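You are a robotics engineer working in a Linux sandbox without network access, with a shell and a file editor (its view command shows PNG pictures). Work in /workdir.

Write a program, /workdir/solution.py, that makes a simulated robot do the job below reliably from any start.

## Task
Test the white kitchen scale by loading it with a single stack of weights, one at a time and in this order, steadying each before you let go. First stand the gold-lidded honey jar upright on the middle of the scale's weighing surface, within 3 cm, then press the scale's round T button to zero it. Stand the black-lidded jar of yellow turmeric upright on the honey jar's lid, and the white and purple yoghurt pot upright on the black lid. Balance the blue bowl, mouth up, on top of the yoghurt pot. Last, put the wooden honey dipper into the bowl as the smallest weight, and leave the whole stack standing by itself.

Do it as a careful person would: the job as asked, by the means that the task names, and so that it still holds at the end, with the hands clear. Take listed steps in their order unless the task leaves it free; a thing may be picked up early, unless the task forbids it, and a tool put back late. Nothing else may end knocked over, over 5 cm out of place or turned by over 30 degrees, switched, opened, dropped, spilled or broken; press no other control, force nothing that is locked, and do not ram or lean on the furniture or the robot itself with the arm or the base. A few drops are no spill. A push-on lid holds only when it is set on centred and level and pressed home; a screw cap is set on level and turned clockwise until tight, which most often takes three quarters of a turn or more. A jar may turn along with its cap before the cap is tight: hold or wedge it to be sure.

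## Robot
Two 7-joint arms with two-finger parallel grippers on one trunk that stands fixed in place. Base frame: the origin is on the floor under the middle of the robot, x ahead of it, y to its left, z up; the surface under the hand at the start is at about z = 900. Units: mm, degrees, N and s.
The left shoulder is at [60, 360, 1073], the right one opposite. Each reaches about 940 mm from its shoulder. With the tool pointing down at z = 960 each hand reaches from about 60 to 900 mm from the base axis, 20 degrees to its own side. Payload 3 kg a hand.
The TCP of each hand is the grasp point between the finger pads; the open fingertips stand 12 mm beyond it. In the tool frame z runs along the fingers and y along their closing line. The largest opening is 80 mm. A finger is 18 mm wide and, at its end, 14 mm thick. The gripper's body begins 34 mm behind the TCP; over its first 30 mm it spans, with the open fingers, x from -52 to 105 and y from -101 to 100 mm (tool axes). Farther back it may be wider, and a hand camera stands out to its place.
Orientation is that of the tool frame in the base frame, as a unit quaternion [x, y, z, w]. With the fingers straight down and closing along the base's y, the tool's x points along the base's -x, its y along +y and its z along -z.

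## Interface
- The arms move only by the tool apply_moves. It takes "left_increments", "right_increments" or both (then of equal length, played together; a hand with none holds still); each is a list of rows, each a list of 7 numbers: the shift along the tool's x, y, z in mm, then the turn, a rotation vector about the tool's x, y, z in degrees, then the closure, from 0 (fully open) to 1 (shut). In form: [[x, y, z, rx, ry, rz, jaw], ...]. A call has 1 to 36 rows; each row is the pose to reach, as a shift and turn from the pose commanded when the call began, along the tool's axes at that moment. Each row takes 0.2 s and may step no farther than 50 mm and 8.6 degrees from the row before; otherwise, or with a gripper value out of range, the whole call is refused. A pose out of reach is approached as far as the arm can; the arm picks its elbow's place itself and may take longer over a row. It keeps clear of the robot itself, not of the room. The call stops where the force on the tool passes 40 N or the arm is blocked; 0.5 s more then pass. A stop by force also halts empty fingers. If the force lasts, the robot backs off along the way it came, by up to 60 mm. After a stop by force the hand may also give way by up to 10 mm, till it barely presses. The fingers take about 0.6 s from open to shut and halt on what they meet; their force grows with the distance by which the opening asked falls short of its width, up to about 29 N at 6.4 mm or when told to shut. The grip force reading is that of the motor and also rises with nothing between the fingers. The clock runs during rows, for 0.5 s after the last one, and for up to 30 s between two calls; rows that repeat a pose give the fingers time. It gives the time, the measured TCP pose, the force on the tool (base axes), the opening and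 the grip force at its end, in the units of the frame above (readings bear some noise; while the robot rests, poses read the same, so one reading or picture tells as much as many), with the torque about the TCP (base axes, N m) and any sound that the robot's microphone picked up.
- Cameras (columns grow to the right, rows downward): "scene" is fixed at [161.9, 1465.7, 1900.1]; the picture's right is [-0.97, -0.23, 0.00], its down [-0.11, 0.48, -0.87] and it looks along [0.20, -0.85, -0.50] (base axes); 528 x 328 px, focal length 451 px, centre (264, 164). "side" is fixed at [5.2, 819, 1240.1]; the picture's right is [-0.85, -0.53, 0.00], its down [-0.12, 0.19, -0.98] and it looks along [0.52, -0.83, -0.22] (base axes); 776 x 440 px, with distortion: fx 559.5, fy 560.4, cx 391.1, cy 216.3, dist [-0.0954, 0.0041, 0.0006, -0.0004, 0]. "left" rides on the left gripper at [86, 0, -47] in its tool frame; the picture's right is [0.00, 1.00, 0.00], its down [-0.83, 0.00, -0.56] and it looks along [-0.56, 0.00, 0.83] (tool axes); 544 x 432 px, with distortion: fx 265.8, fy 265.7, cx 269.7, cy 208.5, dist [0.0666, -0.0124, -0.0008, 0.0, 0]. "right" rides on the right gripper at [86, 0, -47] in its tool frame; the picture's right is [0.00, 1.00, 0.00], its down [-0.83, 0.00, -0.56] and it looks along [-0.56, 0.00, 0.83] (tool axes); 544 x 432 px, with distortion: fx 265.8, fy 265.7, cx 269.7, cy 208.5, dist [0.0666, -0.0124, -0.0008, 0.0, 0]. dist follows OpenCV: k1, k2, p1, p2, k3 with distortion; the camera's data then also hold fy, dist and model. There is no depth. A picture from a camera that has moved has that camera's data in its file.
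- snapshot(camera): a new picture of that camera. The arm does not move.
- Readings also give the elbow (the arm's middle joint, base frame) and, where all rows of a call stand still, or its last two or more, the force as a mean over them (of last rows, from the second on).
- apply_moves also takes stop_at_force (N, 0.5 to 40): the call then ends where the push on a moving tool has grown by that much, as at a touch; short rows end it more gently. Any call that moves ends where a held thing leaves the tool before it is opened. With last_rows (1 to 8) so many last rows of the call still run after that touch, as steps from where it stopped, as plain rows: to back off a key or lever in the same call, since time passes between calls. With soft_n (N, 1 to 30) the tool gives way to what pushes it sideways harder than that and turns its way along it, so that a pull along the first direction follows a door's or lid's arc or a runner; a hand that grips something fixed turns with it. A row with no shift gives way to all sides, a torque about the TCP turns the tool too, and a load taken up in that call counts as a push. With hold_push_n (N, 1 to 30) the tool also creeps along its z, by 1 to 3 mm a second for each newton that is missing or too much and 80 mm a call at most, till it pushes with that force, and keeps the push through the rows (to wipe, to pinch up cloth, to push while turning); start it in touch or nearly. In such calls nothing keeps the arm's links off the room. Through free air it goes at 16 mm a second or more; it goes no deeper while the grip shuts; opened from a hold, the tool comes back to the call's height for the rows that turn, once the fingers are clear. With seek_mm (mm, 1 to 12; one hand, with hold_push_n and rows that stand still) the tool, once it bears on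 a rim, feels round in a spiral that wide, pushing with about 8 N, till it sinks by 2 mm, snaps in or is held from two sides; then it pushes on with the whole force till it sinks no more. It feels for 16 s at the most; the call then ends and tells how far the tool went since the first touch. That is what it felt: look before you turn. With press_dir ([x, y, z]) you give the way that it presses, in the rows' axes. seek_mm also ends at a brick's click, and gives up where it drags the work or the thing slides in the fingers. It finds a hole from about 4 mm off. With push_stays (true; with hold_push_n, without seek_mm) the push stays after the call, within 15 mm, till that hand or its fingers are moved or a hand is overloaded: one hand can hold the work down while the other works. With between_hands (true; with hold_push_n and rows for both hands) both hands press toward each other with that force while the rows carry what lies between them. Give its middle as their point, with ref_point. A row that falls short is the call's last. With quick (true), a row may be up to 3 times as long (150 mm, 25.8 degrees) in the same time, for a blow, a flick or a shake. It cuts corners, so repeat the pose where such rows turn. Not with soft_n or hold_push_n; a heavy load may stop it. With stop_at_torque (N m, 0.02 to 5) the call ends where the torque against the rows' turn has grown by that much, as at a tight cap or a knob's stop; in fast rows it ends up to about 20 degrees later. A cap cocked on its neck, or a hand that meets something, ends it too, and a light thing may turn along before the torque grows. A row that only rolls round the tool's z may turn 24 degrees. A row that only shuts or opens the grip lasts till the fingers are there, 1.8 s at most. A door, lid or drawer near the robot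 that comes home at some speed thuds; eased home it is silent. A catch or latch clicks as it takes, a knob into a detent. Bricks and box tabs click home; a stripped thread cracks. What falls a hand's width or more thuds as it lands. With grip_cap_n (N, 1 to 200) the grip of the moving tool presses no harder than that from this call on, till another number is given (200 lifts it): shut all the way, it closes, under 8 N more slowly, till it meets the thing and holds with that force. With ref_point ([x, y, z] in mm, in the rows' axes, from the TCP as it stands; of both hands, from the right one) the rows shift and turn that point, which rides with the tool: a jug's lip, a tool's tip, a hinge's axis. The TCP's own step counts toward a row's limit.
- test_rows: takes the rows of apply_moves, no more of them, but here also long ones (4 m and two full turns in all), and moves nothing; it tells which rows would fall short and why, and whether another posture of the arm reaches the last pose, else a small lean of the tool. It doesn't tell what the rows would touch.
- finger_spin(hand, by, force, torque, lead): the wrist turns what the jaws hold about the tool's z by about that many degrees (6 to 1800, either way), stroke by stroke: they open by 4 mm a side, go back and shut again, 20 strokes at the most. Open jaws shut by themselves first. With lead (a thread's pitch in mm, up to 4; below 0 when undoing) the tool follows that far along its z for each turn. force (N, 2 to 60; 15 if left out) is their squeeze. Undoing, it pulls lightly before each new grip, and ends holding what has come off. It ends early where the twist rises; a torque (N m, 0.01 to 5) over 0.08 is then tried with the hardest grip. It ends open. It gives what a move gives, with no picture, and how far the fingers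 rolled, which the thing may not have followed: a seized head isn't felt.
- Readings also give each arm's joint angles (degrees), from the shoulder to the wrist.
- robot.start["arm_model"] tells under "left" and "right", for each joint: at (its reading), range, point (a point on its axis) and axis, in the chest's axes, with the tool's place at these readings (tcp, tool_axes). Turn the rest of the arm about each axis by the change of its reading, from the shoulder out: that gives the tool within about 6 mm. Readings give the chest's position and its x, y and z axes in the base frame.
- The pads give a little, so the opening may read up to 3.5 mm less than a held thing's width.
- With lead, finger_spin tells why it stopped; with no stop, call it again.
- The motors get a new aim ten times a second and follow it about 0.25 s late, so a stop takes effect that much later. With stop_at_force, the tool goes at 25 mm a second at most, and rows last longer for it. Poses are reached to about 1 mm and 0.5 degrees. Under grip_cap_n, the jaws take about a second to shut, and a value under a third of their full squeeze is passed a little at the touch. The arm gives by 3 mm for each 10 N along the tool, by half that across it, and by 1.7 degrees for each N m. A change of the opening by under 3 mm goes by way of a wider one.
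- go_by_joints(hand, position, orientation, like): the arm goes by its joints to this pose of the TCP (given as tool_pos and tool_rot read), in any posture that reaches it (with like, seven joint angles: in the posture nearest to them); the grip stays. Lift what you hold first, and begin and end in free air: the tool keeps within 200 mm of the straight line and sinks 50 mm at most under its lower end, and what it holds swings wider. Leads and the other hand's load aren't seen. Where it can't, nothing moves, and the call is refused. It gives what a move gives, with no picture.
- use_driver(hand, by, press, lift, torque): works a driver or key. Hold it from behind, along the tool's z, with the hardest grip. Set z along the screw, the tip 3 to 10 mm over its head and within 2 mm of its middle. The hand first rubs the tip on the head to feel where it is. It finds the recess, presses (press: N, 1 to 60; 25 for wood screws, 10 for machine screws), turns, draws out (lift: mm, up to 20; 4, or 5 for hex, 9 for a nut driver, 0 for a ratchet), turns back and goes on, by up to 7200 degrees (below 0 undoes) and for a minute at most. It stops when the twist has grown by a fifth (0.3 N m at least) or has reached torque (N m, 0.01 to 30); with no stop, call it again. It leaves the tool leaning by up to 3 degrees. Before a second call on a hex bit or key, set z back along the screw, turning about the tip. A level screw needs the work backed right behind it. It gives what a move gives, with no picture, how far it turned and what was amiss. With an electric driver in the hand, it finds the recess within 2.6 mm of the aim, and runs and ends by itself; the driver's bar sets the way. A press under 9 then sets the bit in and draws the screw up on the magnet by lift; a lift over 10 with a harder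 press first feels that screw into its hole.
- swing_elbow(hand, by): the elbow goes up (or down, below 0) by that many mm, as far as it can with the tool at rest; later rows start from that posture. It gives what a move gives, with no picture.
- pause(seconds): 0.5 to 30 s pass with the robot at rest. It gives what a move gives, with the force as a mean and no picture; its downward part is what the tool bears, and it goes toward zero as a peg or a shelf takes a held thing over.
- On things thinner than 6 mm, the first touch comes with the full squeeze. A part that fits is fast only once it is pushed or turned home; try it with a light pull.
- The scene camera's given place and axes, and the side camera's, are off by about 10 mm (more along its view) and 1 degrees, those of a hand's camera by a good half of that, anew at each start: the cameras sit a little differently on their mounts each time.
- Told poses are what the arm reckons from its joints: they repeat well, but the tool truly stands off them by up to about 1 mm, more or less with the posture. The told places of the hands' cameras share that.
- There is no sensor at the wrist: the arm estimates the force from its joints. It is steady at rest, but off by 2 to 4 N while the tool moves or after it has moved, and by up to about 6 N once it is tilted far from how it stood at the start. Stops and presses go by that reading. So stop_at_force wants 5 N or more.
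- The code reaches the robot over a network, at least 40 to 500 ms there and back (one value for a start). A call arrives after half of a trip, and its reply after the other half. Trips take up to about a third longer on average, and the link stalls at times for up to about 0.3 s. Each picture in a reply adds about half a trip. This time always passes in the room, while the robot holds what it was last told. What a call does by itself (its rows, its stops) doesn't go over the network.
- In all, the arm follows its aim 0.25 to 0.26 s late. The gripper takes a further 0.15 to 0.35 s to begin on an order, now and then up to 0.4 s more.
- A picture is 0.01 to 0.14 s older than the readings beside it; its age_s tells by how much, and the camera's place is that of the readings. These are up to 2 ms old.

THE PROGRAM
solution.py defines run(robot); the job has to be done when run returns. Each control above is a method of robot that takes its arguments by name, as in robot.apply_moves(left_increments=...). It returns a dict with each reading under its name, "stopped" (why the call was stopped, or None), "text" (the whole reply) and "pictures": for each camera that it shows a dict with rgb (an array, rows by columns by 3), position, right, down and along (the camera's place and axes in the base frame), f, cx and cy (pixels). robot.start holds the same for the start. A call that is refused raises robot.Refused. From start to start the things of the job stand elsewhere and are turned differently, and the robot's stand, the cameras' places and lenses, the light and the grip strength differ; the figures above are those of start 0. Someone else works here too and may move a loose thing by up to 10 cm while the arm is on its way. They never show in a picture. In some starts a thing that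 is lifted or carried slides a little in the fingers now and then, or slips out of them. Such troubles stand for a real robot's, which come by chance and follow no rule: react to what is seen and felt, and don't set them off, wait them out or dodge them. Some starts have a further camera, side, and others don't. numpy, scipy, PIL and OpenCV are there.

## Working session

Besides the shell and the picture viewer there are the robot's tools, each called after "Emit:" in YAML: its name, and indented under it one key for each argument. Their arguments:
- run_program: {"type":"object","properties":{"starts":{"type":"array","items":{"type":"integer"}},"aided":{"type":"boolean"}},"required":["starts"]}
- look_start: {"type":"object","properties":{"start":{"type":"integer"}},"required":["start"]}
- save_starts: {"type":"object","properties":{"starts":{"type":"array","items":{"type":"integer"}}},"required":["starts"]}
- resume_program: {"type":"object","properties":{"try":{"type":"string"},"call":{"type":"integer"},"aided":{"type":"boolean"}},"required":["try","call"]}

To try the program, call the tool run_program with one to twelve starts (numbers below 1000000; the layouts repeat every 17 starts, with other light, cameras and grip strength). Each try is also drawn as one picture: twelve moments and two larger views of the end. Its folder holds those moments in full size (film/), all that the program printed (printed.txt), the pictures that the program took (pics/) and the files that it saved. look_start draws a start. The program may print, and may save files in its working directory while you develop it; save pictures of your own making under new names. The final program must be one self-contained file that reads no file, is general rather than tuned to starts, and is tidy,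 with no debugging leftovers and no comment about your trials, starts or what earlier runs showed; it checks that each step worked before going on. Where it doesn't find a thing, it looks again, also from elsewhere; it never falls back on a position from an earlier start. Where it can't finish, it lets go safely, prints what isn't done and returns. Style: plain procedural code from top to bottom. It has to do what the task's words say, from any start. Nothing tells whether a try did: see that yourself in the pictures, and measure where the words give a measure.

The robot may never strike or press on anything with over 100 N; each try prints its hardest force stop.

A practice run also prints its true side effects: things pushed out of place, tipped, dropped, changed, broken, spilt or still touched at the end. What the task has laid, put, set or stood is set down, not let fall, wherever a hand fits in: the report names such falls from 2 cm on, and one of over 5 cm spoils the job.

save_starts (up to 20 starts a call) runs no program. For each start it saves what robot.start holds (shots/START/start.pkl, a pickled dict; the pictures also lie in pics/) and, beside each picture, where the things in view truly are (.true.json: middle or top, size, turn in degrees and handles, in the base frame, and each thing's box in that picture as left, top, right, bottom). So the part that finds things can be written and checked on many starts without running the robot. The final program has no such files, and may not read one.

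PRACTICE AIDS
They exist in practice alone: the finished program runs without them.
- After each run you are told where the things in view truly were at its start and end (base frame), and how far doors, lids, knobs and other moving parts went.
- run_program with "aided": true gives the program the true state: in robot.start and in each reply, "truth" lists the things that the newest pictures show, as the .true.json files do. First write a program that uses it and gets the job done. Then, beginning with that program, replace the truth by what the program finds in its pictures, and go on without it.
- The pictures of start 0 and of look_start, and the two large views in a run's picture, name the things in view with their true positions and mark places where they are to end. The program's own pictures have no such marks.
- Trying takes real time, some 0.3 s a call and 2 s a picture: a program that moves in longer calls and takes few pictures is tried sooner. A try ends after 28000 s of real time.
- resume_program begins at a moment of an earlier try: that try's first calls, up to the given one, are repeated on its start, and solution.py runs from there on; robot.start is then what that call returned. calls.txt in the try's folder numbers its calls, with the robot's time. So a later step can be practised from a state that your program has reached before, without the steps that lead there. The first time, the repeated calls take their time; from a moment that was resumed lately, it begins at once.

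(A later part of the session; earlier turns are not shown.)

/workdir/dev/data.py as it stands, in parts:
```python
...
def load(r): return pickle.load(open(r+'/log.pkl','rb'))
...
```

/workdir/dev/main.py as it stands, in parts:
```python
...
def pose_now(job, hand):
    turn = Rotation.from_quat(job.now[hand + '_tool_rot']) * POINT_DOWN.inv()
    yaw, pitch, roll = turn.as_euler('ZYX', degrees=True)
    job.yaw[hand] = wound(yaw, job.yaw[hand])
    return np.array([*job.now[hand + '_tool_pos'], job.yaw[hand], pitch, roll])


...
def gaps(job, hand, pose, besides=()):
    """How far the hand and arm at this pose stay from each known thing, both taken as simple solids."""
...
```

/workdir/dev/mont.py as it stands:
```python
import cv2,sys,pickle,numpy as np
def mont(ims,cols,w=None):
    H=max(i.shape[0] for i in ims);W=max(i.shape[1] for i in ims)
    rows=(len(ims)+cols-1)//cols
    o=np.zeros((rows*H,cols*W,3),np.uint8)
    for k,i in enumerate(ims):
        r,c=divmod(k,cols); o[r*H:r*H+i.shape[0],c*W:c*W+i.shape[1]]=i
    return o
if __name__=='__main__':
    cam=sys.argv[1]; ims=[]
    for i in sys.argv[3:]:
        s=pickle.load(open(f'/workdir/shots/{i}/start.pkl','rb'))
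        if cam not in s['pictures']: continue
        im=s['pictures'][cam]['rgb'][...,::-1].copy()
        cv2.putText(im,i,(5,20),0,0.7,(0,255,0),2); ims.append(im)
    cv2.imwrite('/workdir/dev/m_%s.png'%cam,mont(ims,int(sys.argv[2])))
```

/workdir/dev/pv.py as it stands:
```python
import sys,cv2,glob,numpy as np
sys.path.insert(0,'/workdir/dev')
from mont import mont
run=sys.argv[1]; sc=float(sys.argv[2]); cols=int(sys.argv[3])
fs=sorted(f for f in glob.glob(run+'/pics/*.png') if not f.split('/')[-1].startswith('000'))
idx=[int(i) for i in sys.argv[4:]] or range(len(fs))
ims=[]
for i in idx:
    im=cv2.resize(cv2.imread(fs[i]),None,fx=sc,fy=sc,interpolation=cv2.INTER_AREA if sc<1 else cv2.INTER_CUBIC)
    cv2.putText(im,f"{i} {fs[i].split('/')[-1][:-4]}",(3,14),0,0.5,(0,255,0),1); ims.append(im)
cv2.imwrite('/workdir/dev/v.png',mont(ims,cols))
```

View /workdir/dev/v.png

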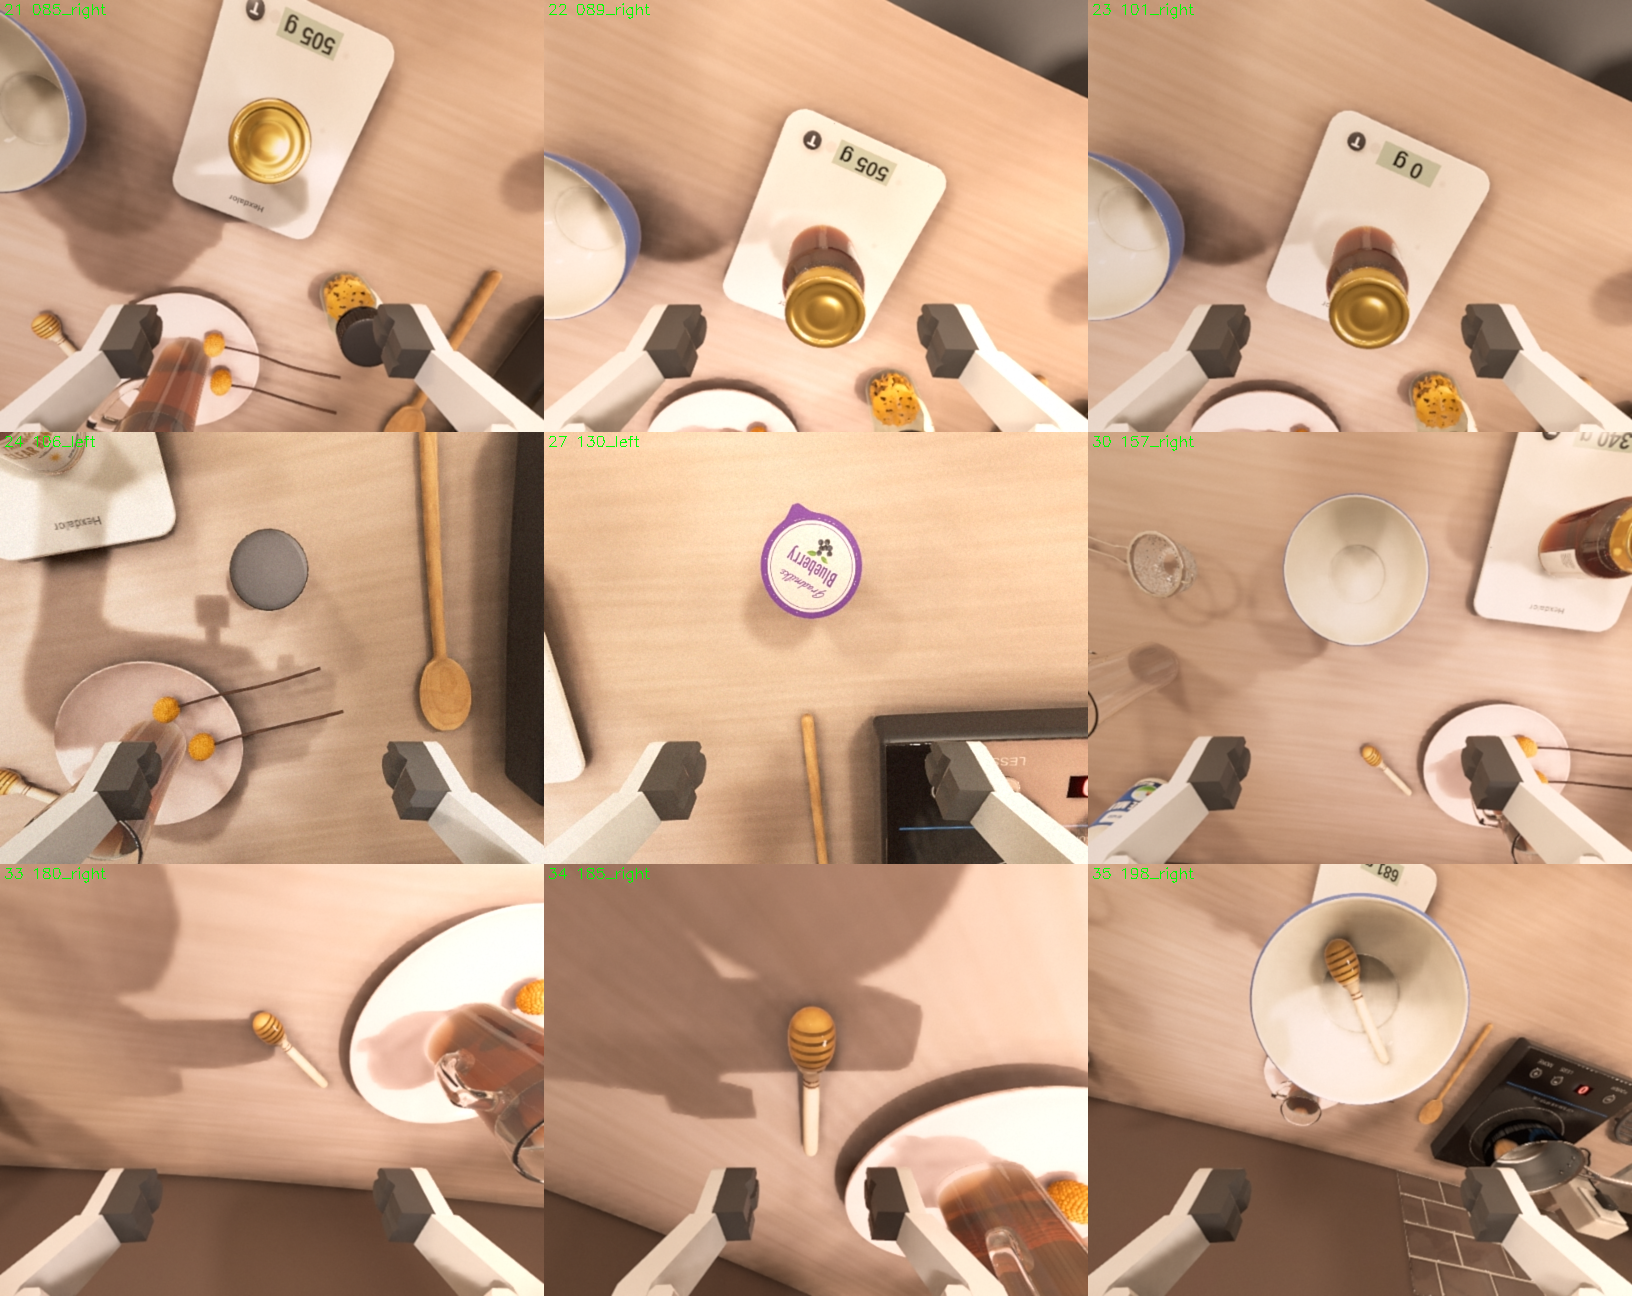

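```bash
cd /workdir; cat dev/wrap.py; cat dev/sum.py; for s in 308 309; do cat runs/032_start$s/printed.txt; ls runs/032_start$s/pics/*.png | wc -l; done; printf "import sys; sys.path.insert(0,'/workdir/dev')\nfrom wrap import run\n" > solution.py
```

```text
import sys,pickle,time,importlib,traceback
sys.path.insert(0,'/workdir/dev')
import numpy as np
import main
np.set_printoptions(precision=1,suppress=True,linewidth=200)
class Spy:
    def __init__(s,robot):
        s.robot=robot; s.start=robot.start; s.Refused=robot.Refused; s.n=0; s.log=[]; s.r=robot.start; s.T={}; s.bad=0
    def __getattr__(s,name):
        def f(**kw):
            r=getattr(s.robot,name)(**kw); s.n+=1
            fr=[x.name for x in traceback.extract_stack()[:-1] if x.filename.endswith('main.py')]; w='/'.join(fr[2:][-4:])
            if name=='snapshot':
                c=kw['camera']; s.log.append(dict(tag=w,cam=c,n=s.n,pic=r['pictures'][c],truth=r.get('truth'),r={k:v for k,v in s.r.items() if k not in('pictures','truth','text','arm_model')}))
                print(f'[{s.n}] snap #{len(s.log)-1} {c} {w} at',np.array(s.r[c+'_tool_pos']))
            elif name=='test_rows':
                s.bad=0 if 'every row is in' in r['text'] else s.bad+1
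                if s.bad in (1,10,24): print(f'[{s.n}] test x{s.bad} {w}:',r['text'][28:130].replace('\n',' '))
            else:
                s.r=r; h='left' if 'left_increments' in kw else 'right'
                if r['stopped'] or r.get('heard') or 'grip' in fr[-1] or name=='go_by_joints': print(f'[{s.n}] {w} {h}',np.array(r[h+'_tool_pos']),'w',r[h+'_gripper_width'],'F',r[h+'_wrist_force'],('touch' if 'changed by as much' in (r['stopped'] or '') else r['stopped'] or '')[:130],r.get('heard') or '')
            return r
        return f
KEY={'button':'kitchen scale tare button','honey jar':'lid','turmeric jar':'black jar lid','yoghurt pot':'yoghurt pot','bowl':'cereal bowl','dipper':'honey dipper'}
def run(robot,body=None):
    spy=Spy(robot); sys.stdout=open('out.txt','w',buffering=1)
    m0,g0=main.match,main.glide
    def match(pic,look,centre,radius,*a):
        f=m0(pic,look,centre,radius,*a); k=KEY.get(look.replace('lying ','').replace(' in bowl',''))
        t=[t for t in spy.log[-1]['truth'] or [] if t['name']==k and t.get('size',[99])[0]>50]; e=''
        if t:
            c=np.array(t[0]['centre'][:2],float)
            if 'dipper' in look: c+=38*np.array([np.cos(np.radians(t[0]['yaw'])),np.sin(np.radians(t[0]['yaw']))])
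            e=f"err {f.point[:2]-c}"+(f" tilt {t[0]['tilt']}" if t[0].get('tilt',0)>9 else '')
        if radius<370 or 'survey' not in spy.log[-1]['tag']: print(f'      {look} {f.score:.2f}',f.point,'%.0f'%f.heading if f.heading else '',e)
        return f
    def glide(job,hand,goal,*a,**k):
        ok=g0(job,hand,goal,*a,**k)
        if not ok and not job.now['stopped']: print(f'[{spy.n}] SHORT',hand,goal,'->',main.pose_now(job,hand))
        return ok
    main.match,main.glide=match,glide
    try: (body or main.run)(spy)
    except Exception: traceback.print_exc(file=sys.stdout); raise
    finally: pickle.dump(spy.log,open('log.pkl','wb')); print('clock',spy.r['clock'],'cpu',time.process_time())
"""one line per run: how the end state measures up (reads the wrapper's log)"""
import sys,re,glob
for r in sorted(sum([glob.glob(a) for a in sys.argv[1:]],[])):
    t=open(r+'/out.txt').read().splitlines()
    odd=[x[:150] for x in t if re.search('SHORT|no grip|slipped|could not|not finished|lies on|Traceback|thud|out of reach|come down|stopped|/park ',x)]
    off=re.findall(r'stands ([\d.]+) mm','\n'.join(t))
    sc={}
    for i,x in enumerate(t):
        k=re.match(r'      ([a-z ]+) ([\d.]+) \[.*err \[ *([-\d.]+) +([-\d.]+)',x)
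        if k and abs(float(k[3]))+abs(float(k[4]))<14 and not k[1].startswith('lying'): sc.setdefault(k[1][:3]+k[1][6:9],[]).append(float(k[2]))
    print(r[5:],t[-2][:4],t[-1][:12],'off',' '.join(off),'| min',' '.join(f'{k}{min(v):.2f}' for k,v in sc.items()),'| snaps',sum('] snap' in x for x in t))
    for x in odd[:10]: print('     ',x)
the honey jar stands 1.2 mm off centre
the turmeric jar stands 0.1 mm off centre
the yoghurt pot stands 2.9 mm off centre
no grip on the bowl; looking again
the bowl stands 2.8 mm off centre
done: the scale was zeroed and the whole stack stands
46
the honey jar stands 0.6 mm off centre
the turmeric jar stands 0.8 mm off centre
the yoghurt pot stands 2.0 mm off centre
the bowl stands 2.8 mm off centre
no grip on the dipper; looking again
no grip on the dipper; looking again
no grip on the dipper; looking again
done: the scale was zeroed and the whole stack stands
50
```

Emit:
run_program:
  starts: [306,308,309]
  aided: true

```text
start 306: the program ran to its end; ended at 330 s after 166 calls; force stops 0; side effects: none; picture: runs/033_start306/film.png
truly, at the start (base frame, mm): honey jar middle [367.0, -266.0, 948.0], turned 114.0 degrees; kitchen scale pan top [438.0, 0.0, 918.0], turned -90.0 degrees; kitchen scale tare button middle [334.0, -55.0, 919.0], slid to -0.0 (shut 0.0, open 2.0); turmeric jar middle [578.0, 158.0, 943.0], turned -170.0 degrees; lid middle [367.0, -266.0, 992.0], turned 114.0 degrees; yoghurt pot middle [336.0, 325.0, 934.0], turned -123.0 degrees; black jar lid middle [578.0, 158.0, 982.0], turned -170.0 degrees; cereal bowl middle [500.0, -233.0, 934.0], turned -90.0 degrees; honey dipper middle [777.0, -148.0, 908.0], turned -132.0 degrees; kitchen scale middle [420.0, 0.0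, 909.0], turned -90.0 degrees; cooktop plus key middle [528.0, 426.0, 958.0], slid to -0.0 (shut 0.0, open 2.0); tea strainer middle [515.0, -500.0, 924.0], turned 82.0 degrees; wooden spoon middle [630.0, 315.0, 908.0], turned 2.0 degrees; cooktop minus key middle [528.0, 477.0, 958.0], slid to -0.0 (shut 0.0, open 2.0); dried flower middle [694.0, 104.0, 921.0], turned -90.0 degrees
truly, at the end (base frame, mm): honey jar middle [439.0, 0.0, 966.0], turned 115.0 degrees; kitchen scale pan top [438.0, 0.0, 918.0], turned -90.0 degrees; kitchen scale tare button middle [334.0, -55.0, 919.0], slid to -0.0 (shut 0.0, open 2.0); turmeric jar middle [439.0, -1.0, 1060.0], turned -170.0 degrees; lid middle [439.0, 0.0, 1010.0], turned 115.0 degrees; yoghurt pot middle [437.0, 0.0, 1141.0], turned -123.0 degrees; black jar lid middle [439.0, -1.0, 1099.0], turned -170.0 degrees; cereal bowl middle [440.0, 3.0, 1208.0], turned -86.0 degrees; honey dipper middle [442.0, 5.0, 1205.0], turned -136.0 degrees; cooktop plus key middle [528.0, 426.0, 958.0], slid to -0.0 (shut 0.0, open 2.0); cooktop minus key middle [528.0, 477.0, 958.0], slid to -0.0 (shut 0.0, open 2.0); tea strainer middle [515.0, -500.0, 924.0], turned 82.0 degrees; cooktop power key middle [528.0, 611.0, 958.0], slid to -0.0 (shut 0.0, open 2.0)
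truly, parts that move: kitchen scale tare button slides from 0 (shut) to 2 (open) mm: -0 at the start, -0 to 1.6 on the way, -0 at the end; cooktop plus key slides from 0 (shut) to 2 (open) mm: -0 at the start, -0 to -0 on the way, -0 at the end; cooktop minus key slides from 0 (shut) to 2 (open) mm: -0 at the start, -0 to -0 on the way, -0 at the end; cooktop power key slides from 0 (shut) to 2 (open) mm: -0 at the start, -0 to -0 on the way, -0 at the end; top drawer unit drawer slides from 0 (shut) to 475 (open) mm: 0 at the start, 0 to 0 on the way, 0 at the end; second drawer unit drawer slides from 0 (shut) to 475 (open) mm: 0 at the start, 0 to 0 on the way, 0 at the end; pan cupboard drawer slides from 0 (shut) to 475 (open) mm: 0 at the start, 0 to 0 on the way, 0 at the end; tea cupboard drawer slides from 0 (shut) to 475 (open) mm: 0 at the start, 0 to 0 on the way, 0 at the end

start 308: the program ran to its end; ended at 321 s after 183 calls; force stops 0; side effects: none; picture: runs/033_start308/film.png
truly, at the start (base frame, mm): honey jar middle [411.0, -211.0, 948.0], turned 170.0 degrees; kitchen scale pan top [488.0, 50.0, 918.0], turned -90.0 degrees; kitchen scale tare button middle [384.0, -5.0, 919.0], slid to -0.0 (shut 0.0, open 2.0); turmeric jar middle [626.0, 269.0, 943.0], turned -174.0 degrees; lid middle [411.0, -211.0, 992.0], turned 170.0 degrees; yoghurt pot middle [340.0, 385.0, 934.0], turned 117.0 degrees; black jar lid middle [626.0, 269.0, 982.0], turned -174.0 degrees; cereal bowl middle [550.0, -183.0, 934.0], turned -90.0 degrees; honey dipper middle [827.0, -98.0, 908.0], turned -132.0 degrees; cooktop plus key middle [578.0, 476.0, 958.0], slid to -0.0 (shut 0.0, open 2.0); wooden spoon middle [680.0, 365.0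, 908.0], turned 2.0 degrees; cooktop minus key middle [578.0, 527.0, 958.0], slid to -0.0 (shut 0.0, open 2.0); kitchen scale middle [470.0, 50.0, 909.0], turned -90.0 degrees; tea strainer middle [565.0, -450.0, 924.0], turned 82.0 degrees; dried flower middle [744.0, 154.0, 921.0], turned -90.0 degrees; glass mug middle [790.0, 38.0, 969.0], turned -90.0 degrees
truly, at the end (base frame, mm): honey jar middle [488.0, 50.0, 966.0], turned 170.0 degrees; kitchen scale pan top [488.0, 50.0, 918.0], turned -90.0 degrees; kitchen scale tare button middle [384.0, -5.0, 919.0], slid to -0.0 (shut 0.0, open 2.0); turmeric jar middle [488.0, 49.0, 1060.0], turned -175.0 degrees; lid middle [488.0, 50.0, 1010.0], turned 170.0 degrees; yoghurt pot middle [487.0, 49.0, 1141.0], turned 117.0 degrees; black jar lid middle [488.0, 49.0, 1099.0], turned -175.0 degrees; cereal bowl middle [488.0, 49.0, 1208.0], turned -88.0 degrees; honey dipper middle [488.0, 48.0, 1204.0], turned -136.0 degrees; cooktop plus key middle [578.0, 476.0, 958.0], slid to -0.0 (shut 0.0, open 2.0); cooktop minus key middle [578.0, 527.0, 958.0], slid to -0.0 (shut 0.0, open 2.0); tea strainer middle [565.0, -450.0, 924.0], turned 82.0 degrees; teaspoon middle [350.0, -600.0, 907.0], turned -90.0 degrees
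truly, parts that move: kitchen scale tare button slides from 0 (shut) to 2 (open) mm: -0 at the start, -0 to 1.6 on the way, -0 at the end; cooktop plus key slides from 0 (shut) to 2 (open) mm: -0 at the start, -0 to -0 on the way, -0 at the end; cooktop minus key slides from 0 (shut) to 2 (open) mm: -0 at the start, -0 to -0 on the way, -0 at the end; top drawer unit drawer slides from 0 (shut) to 475 (open) mm: 0 at the start, 0 to 0 on the way, 0 at the end; second drawer unit drawer slides from 0 (shut) to 475 (open) mm: 0 at the start, 0 to 0 on the way, 0 at the end; pan cupboard drawer slides from 0 (shut) to 475 (open) mm: 0 at the start, 0 to 0 on the way, 0 at the end

start 309: the program ran to its end; ended at 498 s after 309 calls; force stops 0; side effects: bowl was dropped, not set down; picture: runs/033_start309/film.png
truly, at the start (base frame, mm): honey jar middle [427.0, -384.0, 948.0], turned 83.0 degrees; kitchen scale pan top [538.0, 0.0, 918.0], turned -90.0 degrees; kitchen scale tare button middle [434.0, -55.0, 919.0], slid to -0.0 (shut 0.0, open 2.0); turmeric jar middle [410.0, 169.0, 943.0], turned 168.0 degrees; lid middle [427.0, -384.0, 992.0], turned 83.0 degrees; yoghurt pot middle [384.0, 411.0, 934.0], turned -31.0 degrees; black jar lid middle [410.0, 169.0, 982.0], turned 168.0 degrees; cereal bowl middle [600.0, -233.0, 934.0], turned -90.0 degrees; honey dipper middle [877.0, -148.0, 908.0], turned -132.0 degrees; cooktop plus key middle [628.0, 426.0, 958.0], slid to -0.0 (shut 0.0, open 2.0); cooktop minus key middle [628.0, 477.0, 958.0], slid to -0.0 (shut 0.0, open 2.0); wooden spoon middle [730.0, 315.0, 908.0], turned 2.0 degrees; kitchen scale middle [520.0, 0.0, 909.0], turned -90.0 degrees; steel saucepan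 middle [780.0, 607.0, 1020.0], turned 106.0 degrees; tea strainer middle [615.0, -500.0, 924.0], turned 82.0 degrees; induction cooktop middle [765.0, 520.0, 929.0], turned -90.0 degrees
truly, at the end (base frame, mm): honey jar middle [537.0, -2.0, 966.0], turned 78.0 degrees; kitchen scale pan top [538.0, 0.0, 918.0], turned -90.0 degrees; kitchen scale tare button middle [434.0, -55.0, 919.0], slid to -0.0 (shut 0.0, open 2.0); turmeric jar middle [519.0, 2.0, 1060.0], turned 168.0 degrees; lid middle [537.0, -2.0, 1010.0], turned 78.0 degrees; yoghurt pot middle [518.0, 3.0, 1141.0], turned -30.0 degrees; black jar lid middle [518.0, 2.0, 1099.0], turned 168.0 degrees; cereal bowl middle [671.0, -42.0, 942.0], turned -110.0 degrees; honey dipper middle [606.0, -236.0, 908.0], turned -172.0 degrees; cooktop plus key middle [628.0, 426.0, 958.0], slid to -0.0 (shut 0.0, open 2.0)
truly, parts that move: kitchen scale tare button slides from 0 (shut) to 2 (open) mm: -0 at the start, -0 to 1.5 on the way, -0 at the end; cooktop plus key slides from 0 (shut) to 2 (open) mm: -0 at the start, -0 to -0 on the way, -0 at the end; cooktop minus key slides from 0 (shut) to 2 (open) mm: -0 at the start, -0 to -0 on the way, -0 at the end; top drawer unit drawer slides from 0 (shut) to 475 (open) mm: 0 at the start, 0 to 0 on the way, 0 at the end; tea cupboard drawer slides from 0 (shut) to 475 (open) mm: 0 at the start, 0 to 0 on the way, 0 at the end; second drawer unit drawer slides from 0 (shut) to 475 (open) mm: 0 at the start, 0 to 0 on the way, 0 at the end; pan cupboard drawer slides from 0 (shut) to 475 (open) mm: 0 at the start, 0 to 0 on the way, 0 at the end; cooktop power key slides from 0 (shut) to 2 (open) mm: -0 at the start, -0 to -0 on the way, -0 at the end
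```

```bash
cd /workdir; cp dev/main.py solution.py; sed -n '/stack_on/,$p' runs/033_start309/out.txt | cut -c1-210 | head -230
```

```text
[55] snap #21 right stack_on/take/still_there/snap at [ 426.7 -382.6 1039.7]
      honey jar 0.81 [ 426.4 -384.1  999. ]  err [-0.6 -0.1]
[57] add_to_stack/stack_on/take/grip right [ 425.2 -382.5  989.4] w 58.6 F [1.3, -0.3, 1.3]  
[61] stack_on/set_down/touch_down/glide right [ 537.9   -0.8 1007.3] w 58.6 F [-0.7, 0.5, -1.7] touch 
[64] add_to_stack/stack_on/let_go/grip right [ 537.7   -1.  1007.3] w 79.9 F [-0.3, 0.6, 0.6]  
[69] snap #22 right count_stack/measure/look_at/snap at [ 598.9   21.1 1134.1]
      honey jar 0.90 [ 538.4   -1.9 1017. ]  err [-0.6  0.1]
[72] snap #23 right add_to_stack/see_scale/look_at/snap at [ 494.4  -34.1 1106.5]
      button 0.96 [433.6 -55.5 920. ]  err [-0.4 -0.5]
      scale 0.87 [432.9 -54.9 918. ] -0 
the honey jar stands 1.2 mm off centre
[74] add_to_stack/zero_scale/grip right [ 494.3  -34.  1105.8] w 0.0 F [0.1, -0.1, 0.3]  
[77] add_to_stack/zero_scale/touch_down/glide right [434.1 -55.8 931. ] w 0.0 F [-0.4, -0.2, 2.5] touch click
[82] snap #24 right zero_scale/see_scale/look_at/snap at [ 494.6  -33.9 1106.9]
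      button 0.96 [433.3 -55.7 920. ]  err [-0.7 -0.7]
      scale 0.87 [432.8 -55.  918. ] -0 
[86] snap #25 left search/measure/look_at/snap at [ 470.   170.4 1105.4]
      turmeric jar 0.98 [409.5 170.1 989.5]  err [-0.5  1.1]
      lying turmeric jar 0.00 [407.  185.8 932. ] -0 err [-3.  16.8]
[89] snap #26 left search/measure/look_at/snap at [ 473.   155.3 1106.6]
      turmeric jar 0.98 [409.6 170.3 989.5]  err [-0.4  1.3]
      lying turmeric jar 0.00 [410.1 166.3 932. ] 5 err [ 0.1 -2.7]
[93] snap #27 left stack_on/take/still_there/snap at [ 410.7  170.4 1029.5]
      turmeric jar 0.93 [410.1 170.5 989.5]  err [0.1 1.5]
[95] add_to_stack/stack_on/take/grip left [408.7 170.8 979.6] w 53.8 F [0.9, -0.2, 0.1]  
[99] stack_on/set_down/touch_down/glide left [ 538.8   -1.3 1097.2] w 53.8 F [0.6, 0.1, -0.5] touch 
[102] add_to_stack/stack_on/let_go/grip left [ 538.6   -1.4 1097.2] w 79.7 F [0.6, 0.9, -0.4]  
[106] snap #28 left count_stack/measure/look_at/snap at [ 573.6  -13.8 1231.3]
      turmeric jar 0.89 [ 539.5   -1.4 1106.5]  err [-0.5  1.6]
the turmeric jar stands 1.2 mm off centre
[109] snap #29 left search/measure/look_at/snap at [ 444.2  431.8 1086.7]
      yoghurt pot 0.97 [383.5 414.7 967.5]  err [-0.5  3.7]
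      lying yoghurt pot 0.52 [356.4 417.9 934. ] 149 err [-27.6   6.9]
[113] snap #30 left stack_on/take/still_there/snap at [ 383.3  415.4 1008.7]
      yoghurt pot 0.96 [383.4 414.7 967.5]  err [-0.6  3.7]
[115] add_to_stack/stack_on/take/grip left [383.7 414.5 952.1] w 62.4 F [0.3, -0.3, 0.7]  
[119] stack_on/set_down/touch_down/glide left [ 539.4   -0.8 1159.2] w 62.4 F [-0.2, -0.1, -0.2] touch 
[122] add_to_stack/stack_on/grip left [ 539.2   -0.9 1159.1] w 66.2 F [1.6, -0.5, -0.5]  
[124] add_to_stack/stack_on/let_go/grip left [ 539.4   -1.4 1158. ] w 79.9 F [0.3, 0.3, -0.7]  
[128] snap #31 left count_stack/measure/look_at/snap at [ 548.4   -4.9 1300.3]
      yoghurt pot 0.97 [ 538.     0.3 1174. ]  err [-1.   3.3]
the yoghurt pot stands 2.3 mm off centre
[132] snap #32 right search/measure/look_at/snap at [ 661.  -222.1 1173.9]
      bowl 0.89 [ 599.1 -232.9  968. ]  err [-0.9  0.1]
[136] snap #33 right stack_on/take/still_there/snap at [ 559.6 -318.7 1015. ]
      bowl 0.82 [ 600.3 -232.4  968. ]  err [0.3 0.6]
[138] add_to_stack/stack_on/take/grip right [ 569.6 -296.6  947.9] w 11.0 F [-0.4, -0.3, 1.4]  
[142] stack_on/set_down/touch_down/glide right [ 508.7  -63.4 1222.8] w 10.1 F [-1.2, -0.4, -2.1] touch 
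[144] add_to_stack/stack_on/let_go/grip right [ 508.7  -63.4 1222.8] w 36.0 F [0.0, 0.0, 0.6]  
[148] snap #34 right count_stack/measure/look_at/snap at [ 521.4   -5.8 1367.7]
      bowl 0.96 [ 539.6    2.5 1242. ]  err [-0.4  0.5]
the bowl stands 2.7 mm off centre
[152] snap #35 right search/measure/look_at/snap at [ 802.2 -180.7 1076.1]
      dipper 0.88 [ 850.6 -177.5  911. ] -130 err [-0.9 -1.2]
[156] snap #36 right fetch_dipper/take/still_there/snap at [ 851.  -177.   987.6]
      dipper 0.91 [ 850.8 -176.2  911. ] -132 err [-0.8  0. ]
[158] add_dipper/fetch_dipper/take/grip right [ 850.5 -177.3  916.5] w 21.1 F [0.1, -1.1, 1.2]  
[164] add_dipper/fetch_dipper/let_go/grip right [ 565.6 -241.1  916.7] w 48.2 F [-0.1, 0.8, 1.1]  
[169] snap #37 right search/measure/look_at/snap at [ 629.7 -234.1 1077.9]
      dipper 0.72 [ 556.8 -240.3  911. ] -82 err [-11.6   1. ]
[173] snap #38 right add_dipper/take/still_there/snap at [ 553.  -211.5  977.8]
      dipper 0.68 [ 555.6 -241.7  911. ] -82 err [-12.7  -0.4]
[175] add_dipper/take/grip right [ 552.  -211.7  914.2] w 0.0 F [-1.6, -0.4, 0.8]  
[176] add_dipper/take/let_go/grip right [ 552.  -211.7  914.2] w 40.1 F [-1.6, -0.2, 0.7]  
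no grip on the dipper; looking again
[181] snap #39 right search/measure/look_at/snap at [ 621.6 -232.6 1077.7]
      dipper 0.70 [ 556.1 -239.6  911. ] -82 err [-12.2   1.7]
[185] snap #40 right add_dipper/take/still_there/snap at [ 551.7 -210.8  978.5]
      dipper 0.70 [ 556.6 -234.7  911. ] -80 err [-11.8   6.6]
[187] add_dipper/take/grip right [ 551.8 -210.9  913.6] w 0.0 F [-0.5, -0.8, 1.1]  
[188] add_dipper/take/let_go/grip right [ 551.8 -210.9  913.6] w 40.1 F [-0.5, -1.1, 1.2]  
no grip on the dipper; looking again
[193] snap #41 right search/measure/look_at/snap at [ 621.2 -231.4 1077.6]
      dipper 0.68 [ 556.1 -237.7  911. ] -82 err [-12.3   3.6]
[197] snap #42 right add_dipper/take/still_there/snap at [ 551.6 -208.5  978.6]
      dipper 0.67 [ 562.5 -243.9  911. ] -76 err [-5.8 -2.6]
no grip on the dipper; looking again
[201] snap #43 right search/measure/look_at/snap at [ 620.1 -230.5 1077.8]
      dipper 0.70 [ 556.7 -240.6  911. ] -82 err [-11.7   0.7]
[205] snap #44 right add_dipper/take/still_there/snap at [ 551.7 -211.1  978.3]
      dipper 0.70 [ 556.  -235.1  911. ] -80 err [-12.4   6.2]
[207] add_dipper/take/grip right [ 552.  -212.3  913.9] w 0.0 F [0.1, -0.9, 0.9]  
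[208] add_dipper/take/let_go/grip right [ 552.  -212.3  913.9] w 40.1 F [0.1, -0.8, 0.9]  
no grip on the dipper; looking again
[213] snap #45 right search/measure/look_at/snap at [ 621.1 -232.7 1076.7]
      dipper 0.00 [ 561.2 -242.4  911. ] -3 err [-7.2 -1.1]
[216] snap #46 right search/measure/look_at/snap at [ 579.4 -256.1 1084.4]
      dipper 0.00 [ 561.2 -242.2  911. ] 4 err [-7.2 -0.9]
[219] snap #47 right locate/search/look_at/snap at [ 620.6 -232.4 1156.9]
      dipper 0.00 [ 561.2 -242.4  911. ] -2 err [-7.2 -1.1]
[222] snap #48 right locate/search/look_at/snap at [ 668.4 -279.8 1249. ]
      dipper 0.45 [846.   60.1 911. ] -117 err [277.6 301.4]
[225] snap #49 right locate/search/look_at/snap at [ 494.4 -272.9 1246.4]
      dipper 0.30 [546.   69.2 911. ] -91 err [-22.4 310.5]
[228] snap #50 right locate/search/look_at/snap at [ 664.7 -243.6 1106.6]
      dipper 0.00 [ 603.8 -252.8  911. ] 4 err [ 35.4 -11.6]
[231] snap #51 right locate/search/look_at/snap at [ 464.3 -239.2 1106.6]
      dipper 0.23 [ 579.2 -237.3  911. ] -173 err [10.8  4. ]
[234] snap #52 right locate/search/look_at/snap at [ 772.5 -251.3 1109.5]
      dipper 0.19 [ 943.8 -453.9  911. ] 159 err [ 375.4 -212.6]
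[239] snap #53 right locate/search/look_at/snap at [ 431.5  -51.2 1244.1]
      dipper 0.72 [809.9  28.4 911. ] -11 err [241.5 269.7]
[245] snap #54 left search/measure/look_at/snap at [ 729.4   45.6 1124.2]
      dipper 0.59 [803.8  26.6 911. ] -179 err [235.4 267.9]
[249] measure/look_at/travel/glide left [ 736.9  -10.2 1125.8] w 79.9 F [-0.8, -1.2, 0.5]  thud
[250] snap #55 left search/measure/look_at/snap at [ 736.9  -10.2 1125.8]
      dipper 0.37 [844.1  70.3 911. ] -86 err [275.7 311.6]
      dipper 0.60 [586.3  47.8 911. ] -142 err [ 17.9 289. ]
[255] snap #56 left search/measure/look_at/snap at [ 414.6   95.9 1162.5]
      dipper 0.42 [621.8 -11.2 929. ] -160 err [ 53.4 230.1]
[260] snap #57 left search/measure/look_at/snap at [ 658.    81.2 1241.3]
      dipper 0.18 [541.5   6.4 929. ] 135 err [-26.9 247.7]
[263] snap #58 left locate/search/look_at/snap at [ 668.7  281.3 1248.6]
      dipper 0.27 [803.6  19.6 911. ] -122 err [235.2 260.9]
[266] snap #59 left locate/search/look_at/snap at [ 494.8  272.4 1247.1]
      dipper 0.06 [576.7 -56.7 911. ] 144 err [  8.3 184.6]
[271] snap #60 left locate/search/look_at/snap at [ 374.6    9.9 1108.6]
      dipper 0.60 [646.  -47.2 911. ] 151 err [ 77.6 194.1]
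[276] snap #61 right search/measure/look_at/snap at [ 645.5  -47.  1212.3]
      dipper 0.00 [646.  -47.2 911. ] 0 err [ 77.6 194.1]
[281] snap #62 right search/measure/look_at/snap at [ 704.2  -74.7 1077.9]
      dipper 0.00 [646.  -47.2 911. ] 0 err [ 77.6 194.1]
      dipper 0.30 [651.  -16.1 911. ] 9 err [ 82.6 225.2]
[286] snap #63 right locate/search/look_at/snap at [ 733.   -15.4 1098.2]
      dipper 0.58 [804.8  30.  911. ] -166 err [236.4 271.3]
[292] snap #64 left search/measure/look_at/snap at [ 724.3   46.8 1126.1]
      dipper 0.59 [795.7  31.  911. ] -86 err [227.3 272.3]
[297] snap #65 left search/measure/look_at/snap at [ 732.4   -8.9 1124.6]
      dipper 0.38 [842.5  58.2 911. ] -89 err [274.2 299.5]
      dipper 0.39 [859.2  59.6 911. ] 44 err [290.8 300.9]
[302] snap #66 left locate/search/look_at/snap at [ 663.7  243.5 1105.4]
      dipper 0.00 [600. 250. 911.] 0 err [ 31.6 491.3]
[305] snap #67 left locate/search/look_at/snap at [ 465.1  239.3 1105.8]
      dipper 0.00 [400. 250. 911.] 0 err [-168.4  491.3]
[308] snap #68 left locate/search/look_at/snap at [ 771.6  251.3 1109.3]
      dipper 0.33 [856.5  42.9 911. ] -77 err [288.1 284.2]
not finished: the dipper was not found; still to be placed: dipper
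clock 497.6 cpu 20.975782996
```

View /workdir/runs/033_start309/film.png

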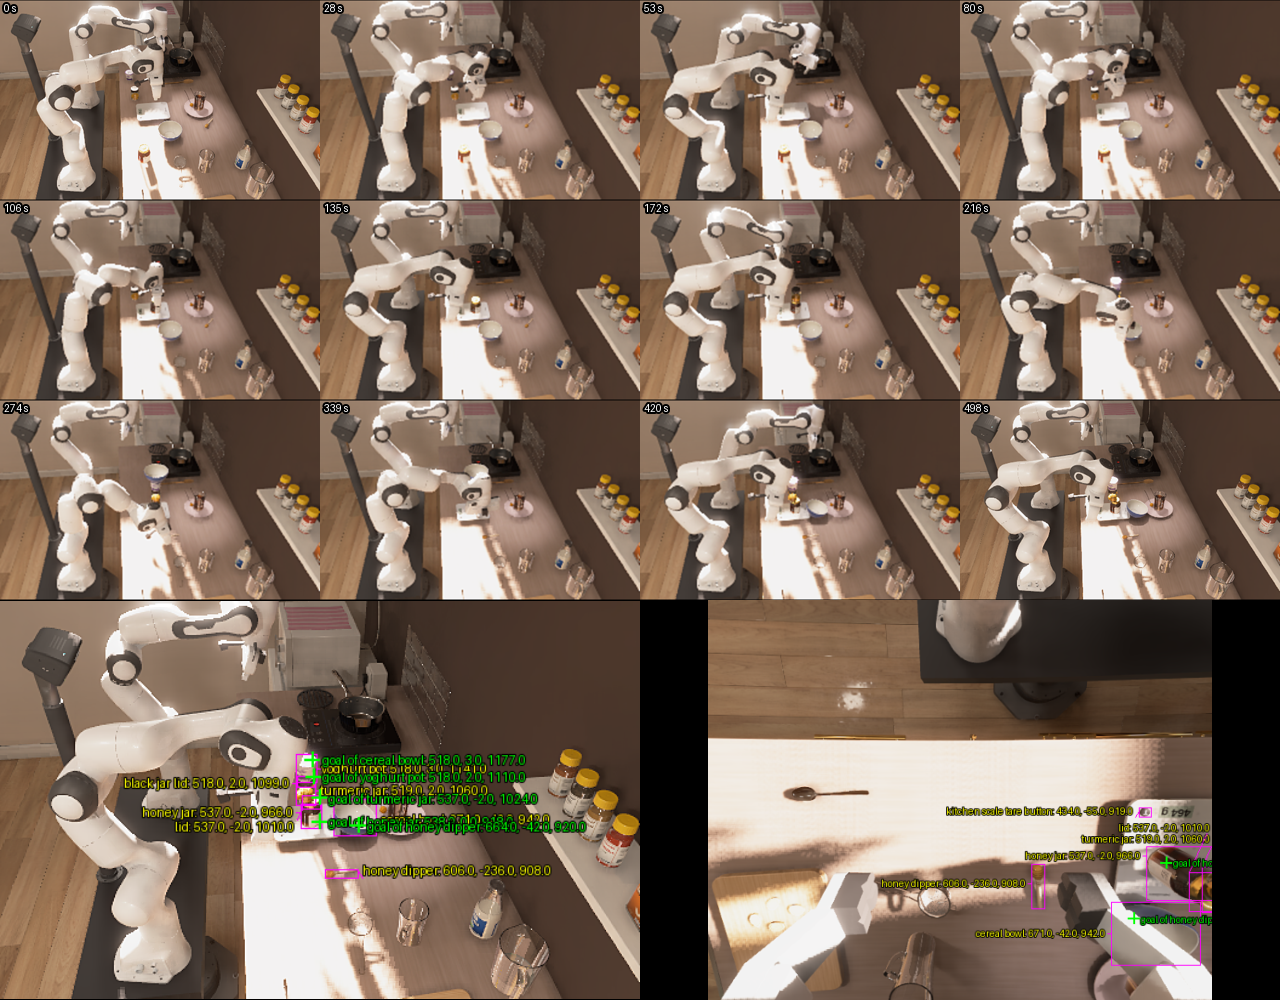

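```bash
cd /workdir; cat dev/view.py; python3 dev/pv.py runs/033_start309 1 3 35 37 38 45 46 51 54 55 56
```

```text
import sys,pickle,cv2,numpy as np
sys.path.insert(0,'/workdir/dev')
from mont import mont
L=pickle.load(open(sys.argv[1]+'/log.pkl','rb')); sc=float(sys.argv[2]); cols=int(sys.argv[3])
idx=[int(i) for i in sys.argv[4:]] or range(len(L))
ims=[]
for i in idx:
    im=cv2.resize(L[i]['pic']['rgb'][...,::-1],None,fx=sc,fy=sc,interpolation=cv2.INTER_AREA if sc<1 else cv2.INTER_CUBIC)
    cv2.putText(im,f"{i} {L[i]['tag']}",(3,14),0,0.5,(0,255,0),1); ims.append(im)
cv2.imwrite('/workdir/dev/v.png',mont(ims,cols))
```

View /workdir/dev/v.png

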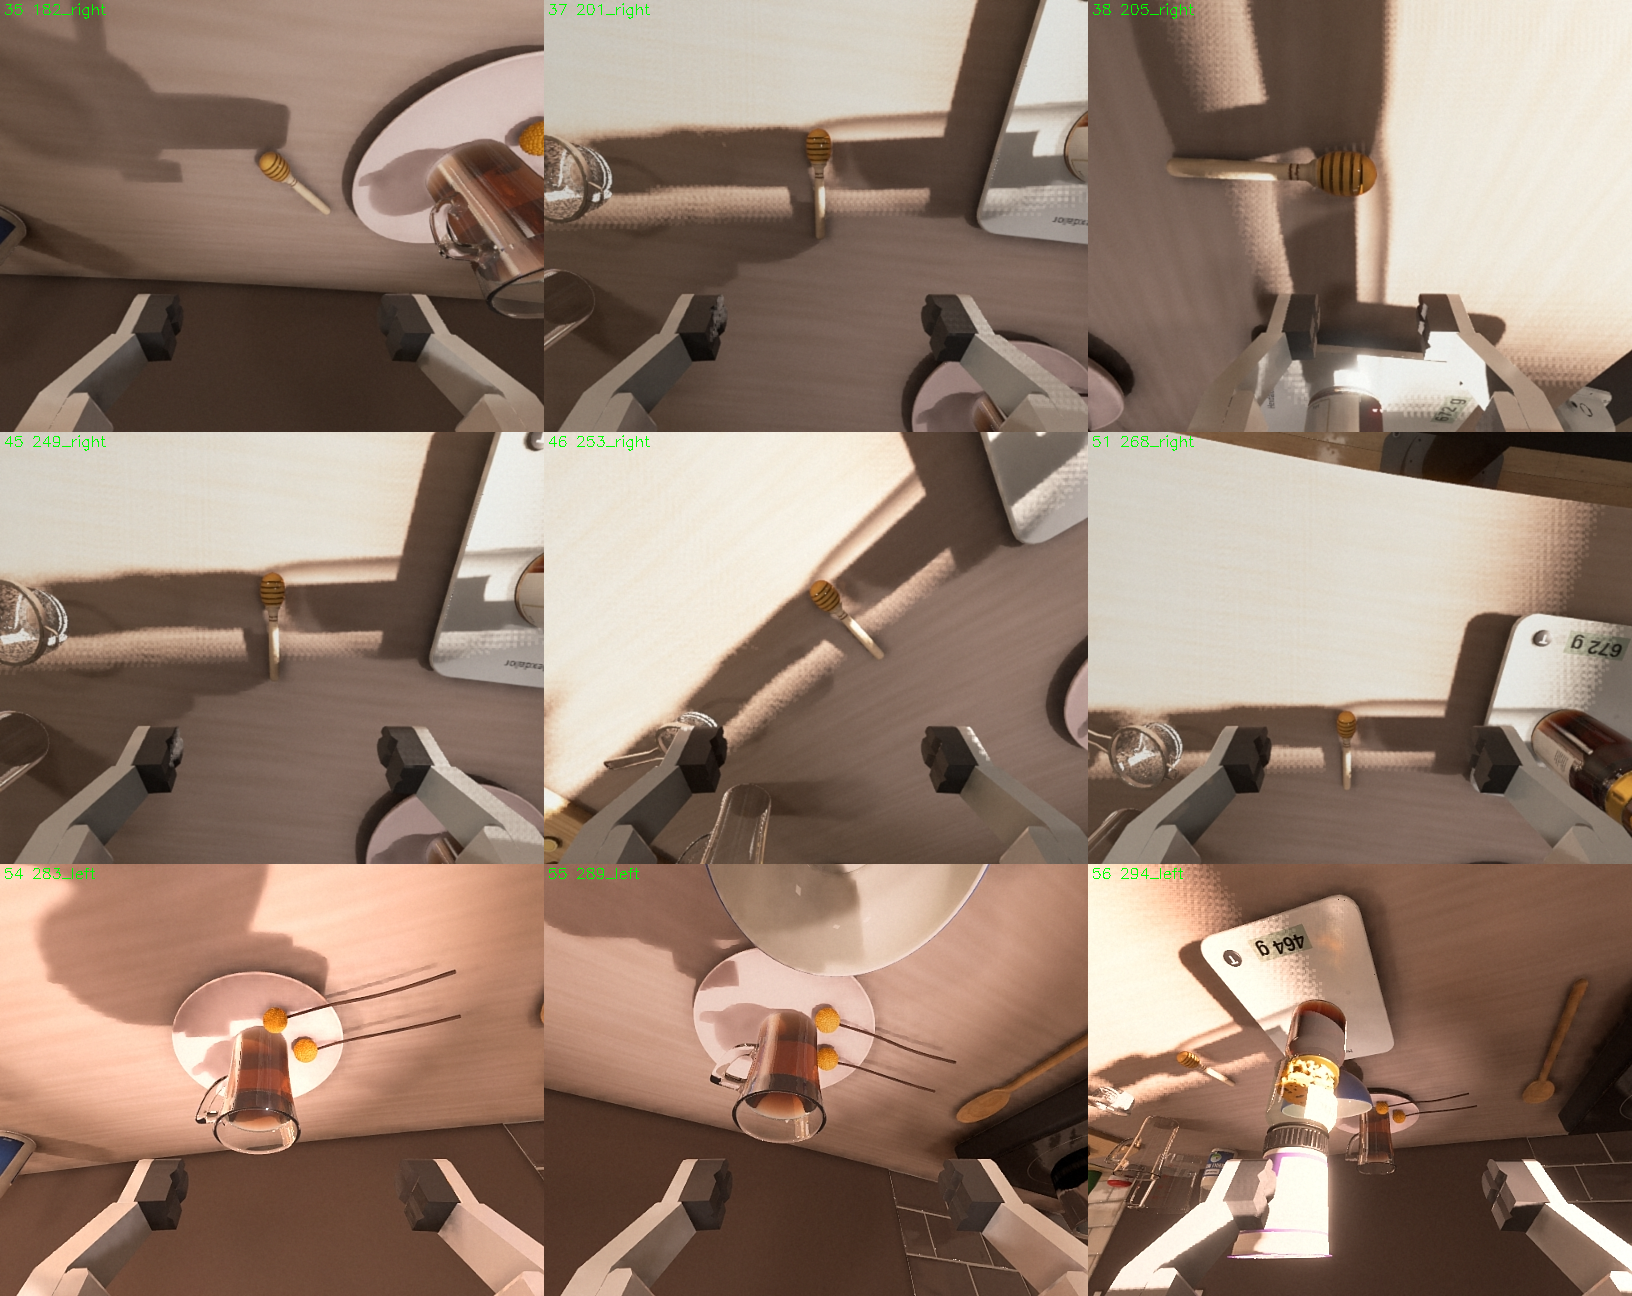

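```bash
cd /workdir; cat > solution.py <<'E'
def run(robot):
    s=robot.start
    print(s.get('stopped')); print(s.get('text'))
E
cat > dev/arm.py <<'E'
import sys,pickle,glob,numpy as np
sys.path.insert(0,'/workdir/dev')
import main
from scipy.spatial.transform import Rotation as R
from types import SimpleNamespace
np.set_printoptions(precision=0,suppress=True,linewidth=200)
S=pickle.load(open(sorted(glob.glob('/workdir/shots/*/start.pkl'))[0],'rb'))
def fk(hand,q):
    m=S['arm_model'][hand]; J=m['joints']
    pts=[np.array(j['point'],float) for j in J]+[np.array(m['tcp'],float)]; ax=[np.array(j['axis'],float) for j in J]
    for i,j in enumerate(J):
        r=R.from_rotvec(ax[i]*np.radians(q[i]-j['at']))
        for k in range(i+1,8): pts[k]=pts[i]+r.apply(pts[k]-pts[i])
        for k in range(i+1,7): ax[k]=r.apply(ax[k])
    return np.array(pts)+[0,0,1073],np.array(ax)
if __name__=='__main__':
    print(S['arm_model']['left'])
    L=pickle.load(open('/workdir/runs/033_start309/log.pkl','rb'))
    for i in (54,55):
        r=L[i]['r']; h=L[i]['cam']
        job=SimpleNamespace(now=r,yaw={h:0},tops={'bowl':np.array([539,2,1242.]),'yoghurt pot':np.array([539,0,1174.])})
        p=main.pose_now(job,h); print(p, r[h+'_joint angles'], r[h+'_elbow'], main.gaps(job,h,p))
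        print(fk(h,r[h+'_joint angles'])[0])
E
python3 dev/arm.py
```

```text
{'at': [7.64, 4.02, 3.68, 95.65, -0.26, 80.37, 11.37], 'range': [[-164.0, 164.0], [-99.0, 99.0], [-164.0, 164.0], [6.0, 174.0], [-164.0, 164.0], [-33.0, 179.0], [-209.0, 119.0]], 'point': [[60.0, 360.0, 0.0], [60.0, 360.0, 0.0], [81.9, 357.1, 315.2], [162.6, 340.9, 309.5], [547.4, 264.0, 326.4], [547.4, 264.0, 326.4], [633.6, 246.7, 219.3]], 'axis': [[0.0, 0.0, -1.0], [0.133, 0.9911, 0.0], [-0.0694, 0.0093, -0.9975], [0.1962, 0.9806, -0.0045], [-0.9665, 0.1941, 0.1678], [0.1969, 0.9804, 0.0], [0.0004, -0.0001, 1.0]], 'slides': [False, False, False, False, False, False, False], 'tcp': [633.6, 246.7, 119.3], 'tool_axes': [[-1.0, -0.0001, 0.0004], [-0.0001, 1.0, 0.0001], [-0.0004, 0.0001, -1.0]]}
[ 729.   46. 1124.  -12.  -12.    0.] [9.5, 29.1, 22.2, 75.1, -15.3, 66.7, 21.2] [271.9, 292.9, 1311.9] [1000.    9.   51.]Traceback (most recent call last):
  File "/workdir/dev/arm.py", line 23, in <module>
    print(fk(h,r[h+'_joint angles'])[0])
          ~~^^^^^^^^^^^^^^^^^^^^^^^^
  File "/workdir/dev/arm.py", line 9, in fk
    m=S['arm_model'][hand]; J=m['joints']
                              ~^^^^^^^^^^
KeyError: 'joints'
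```

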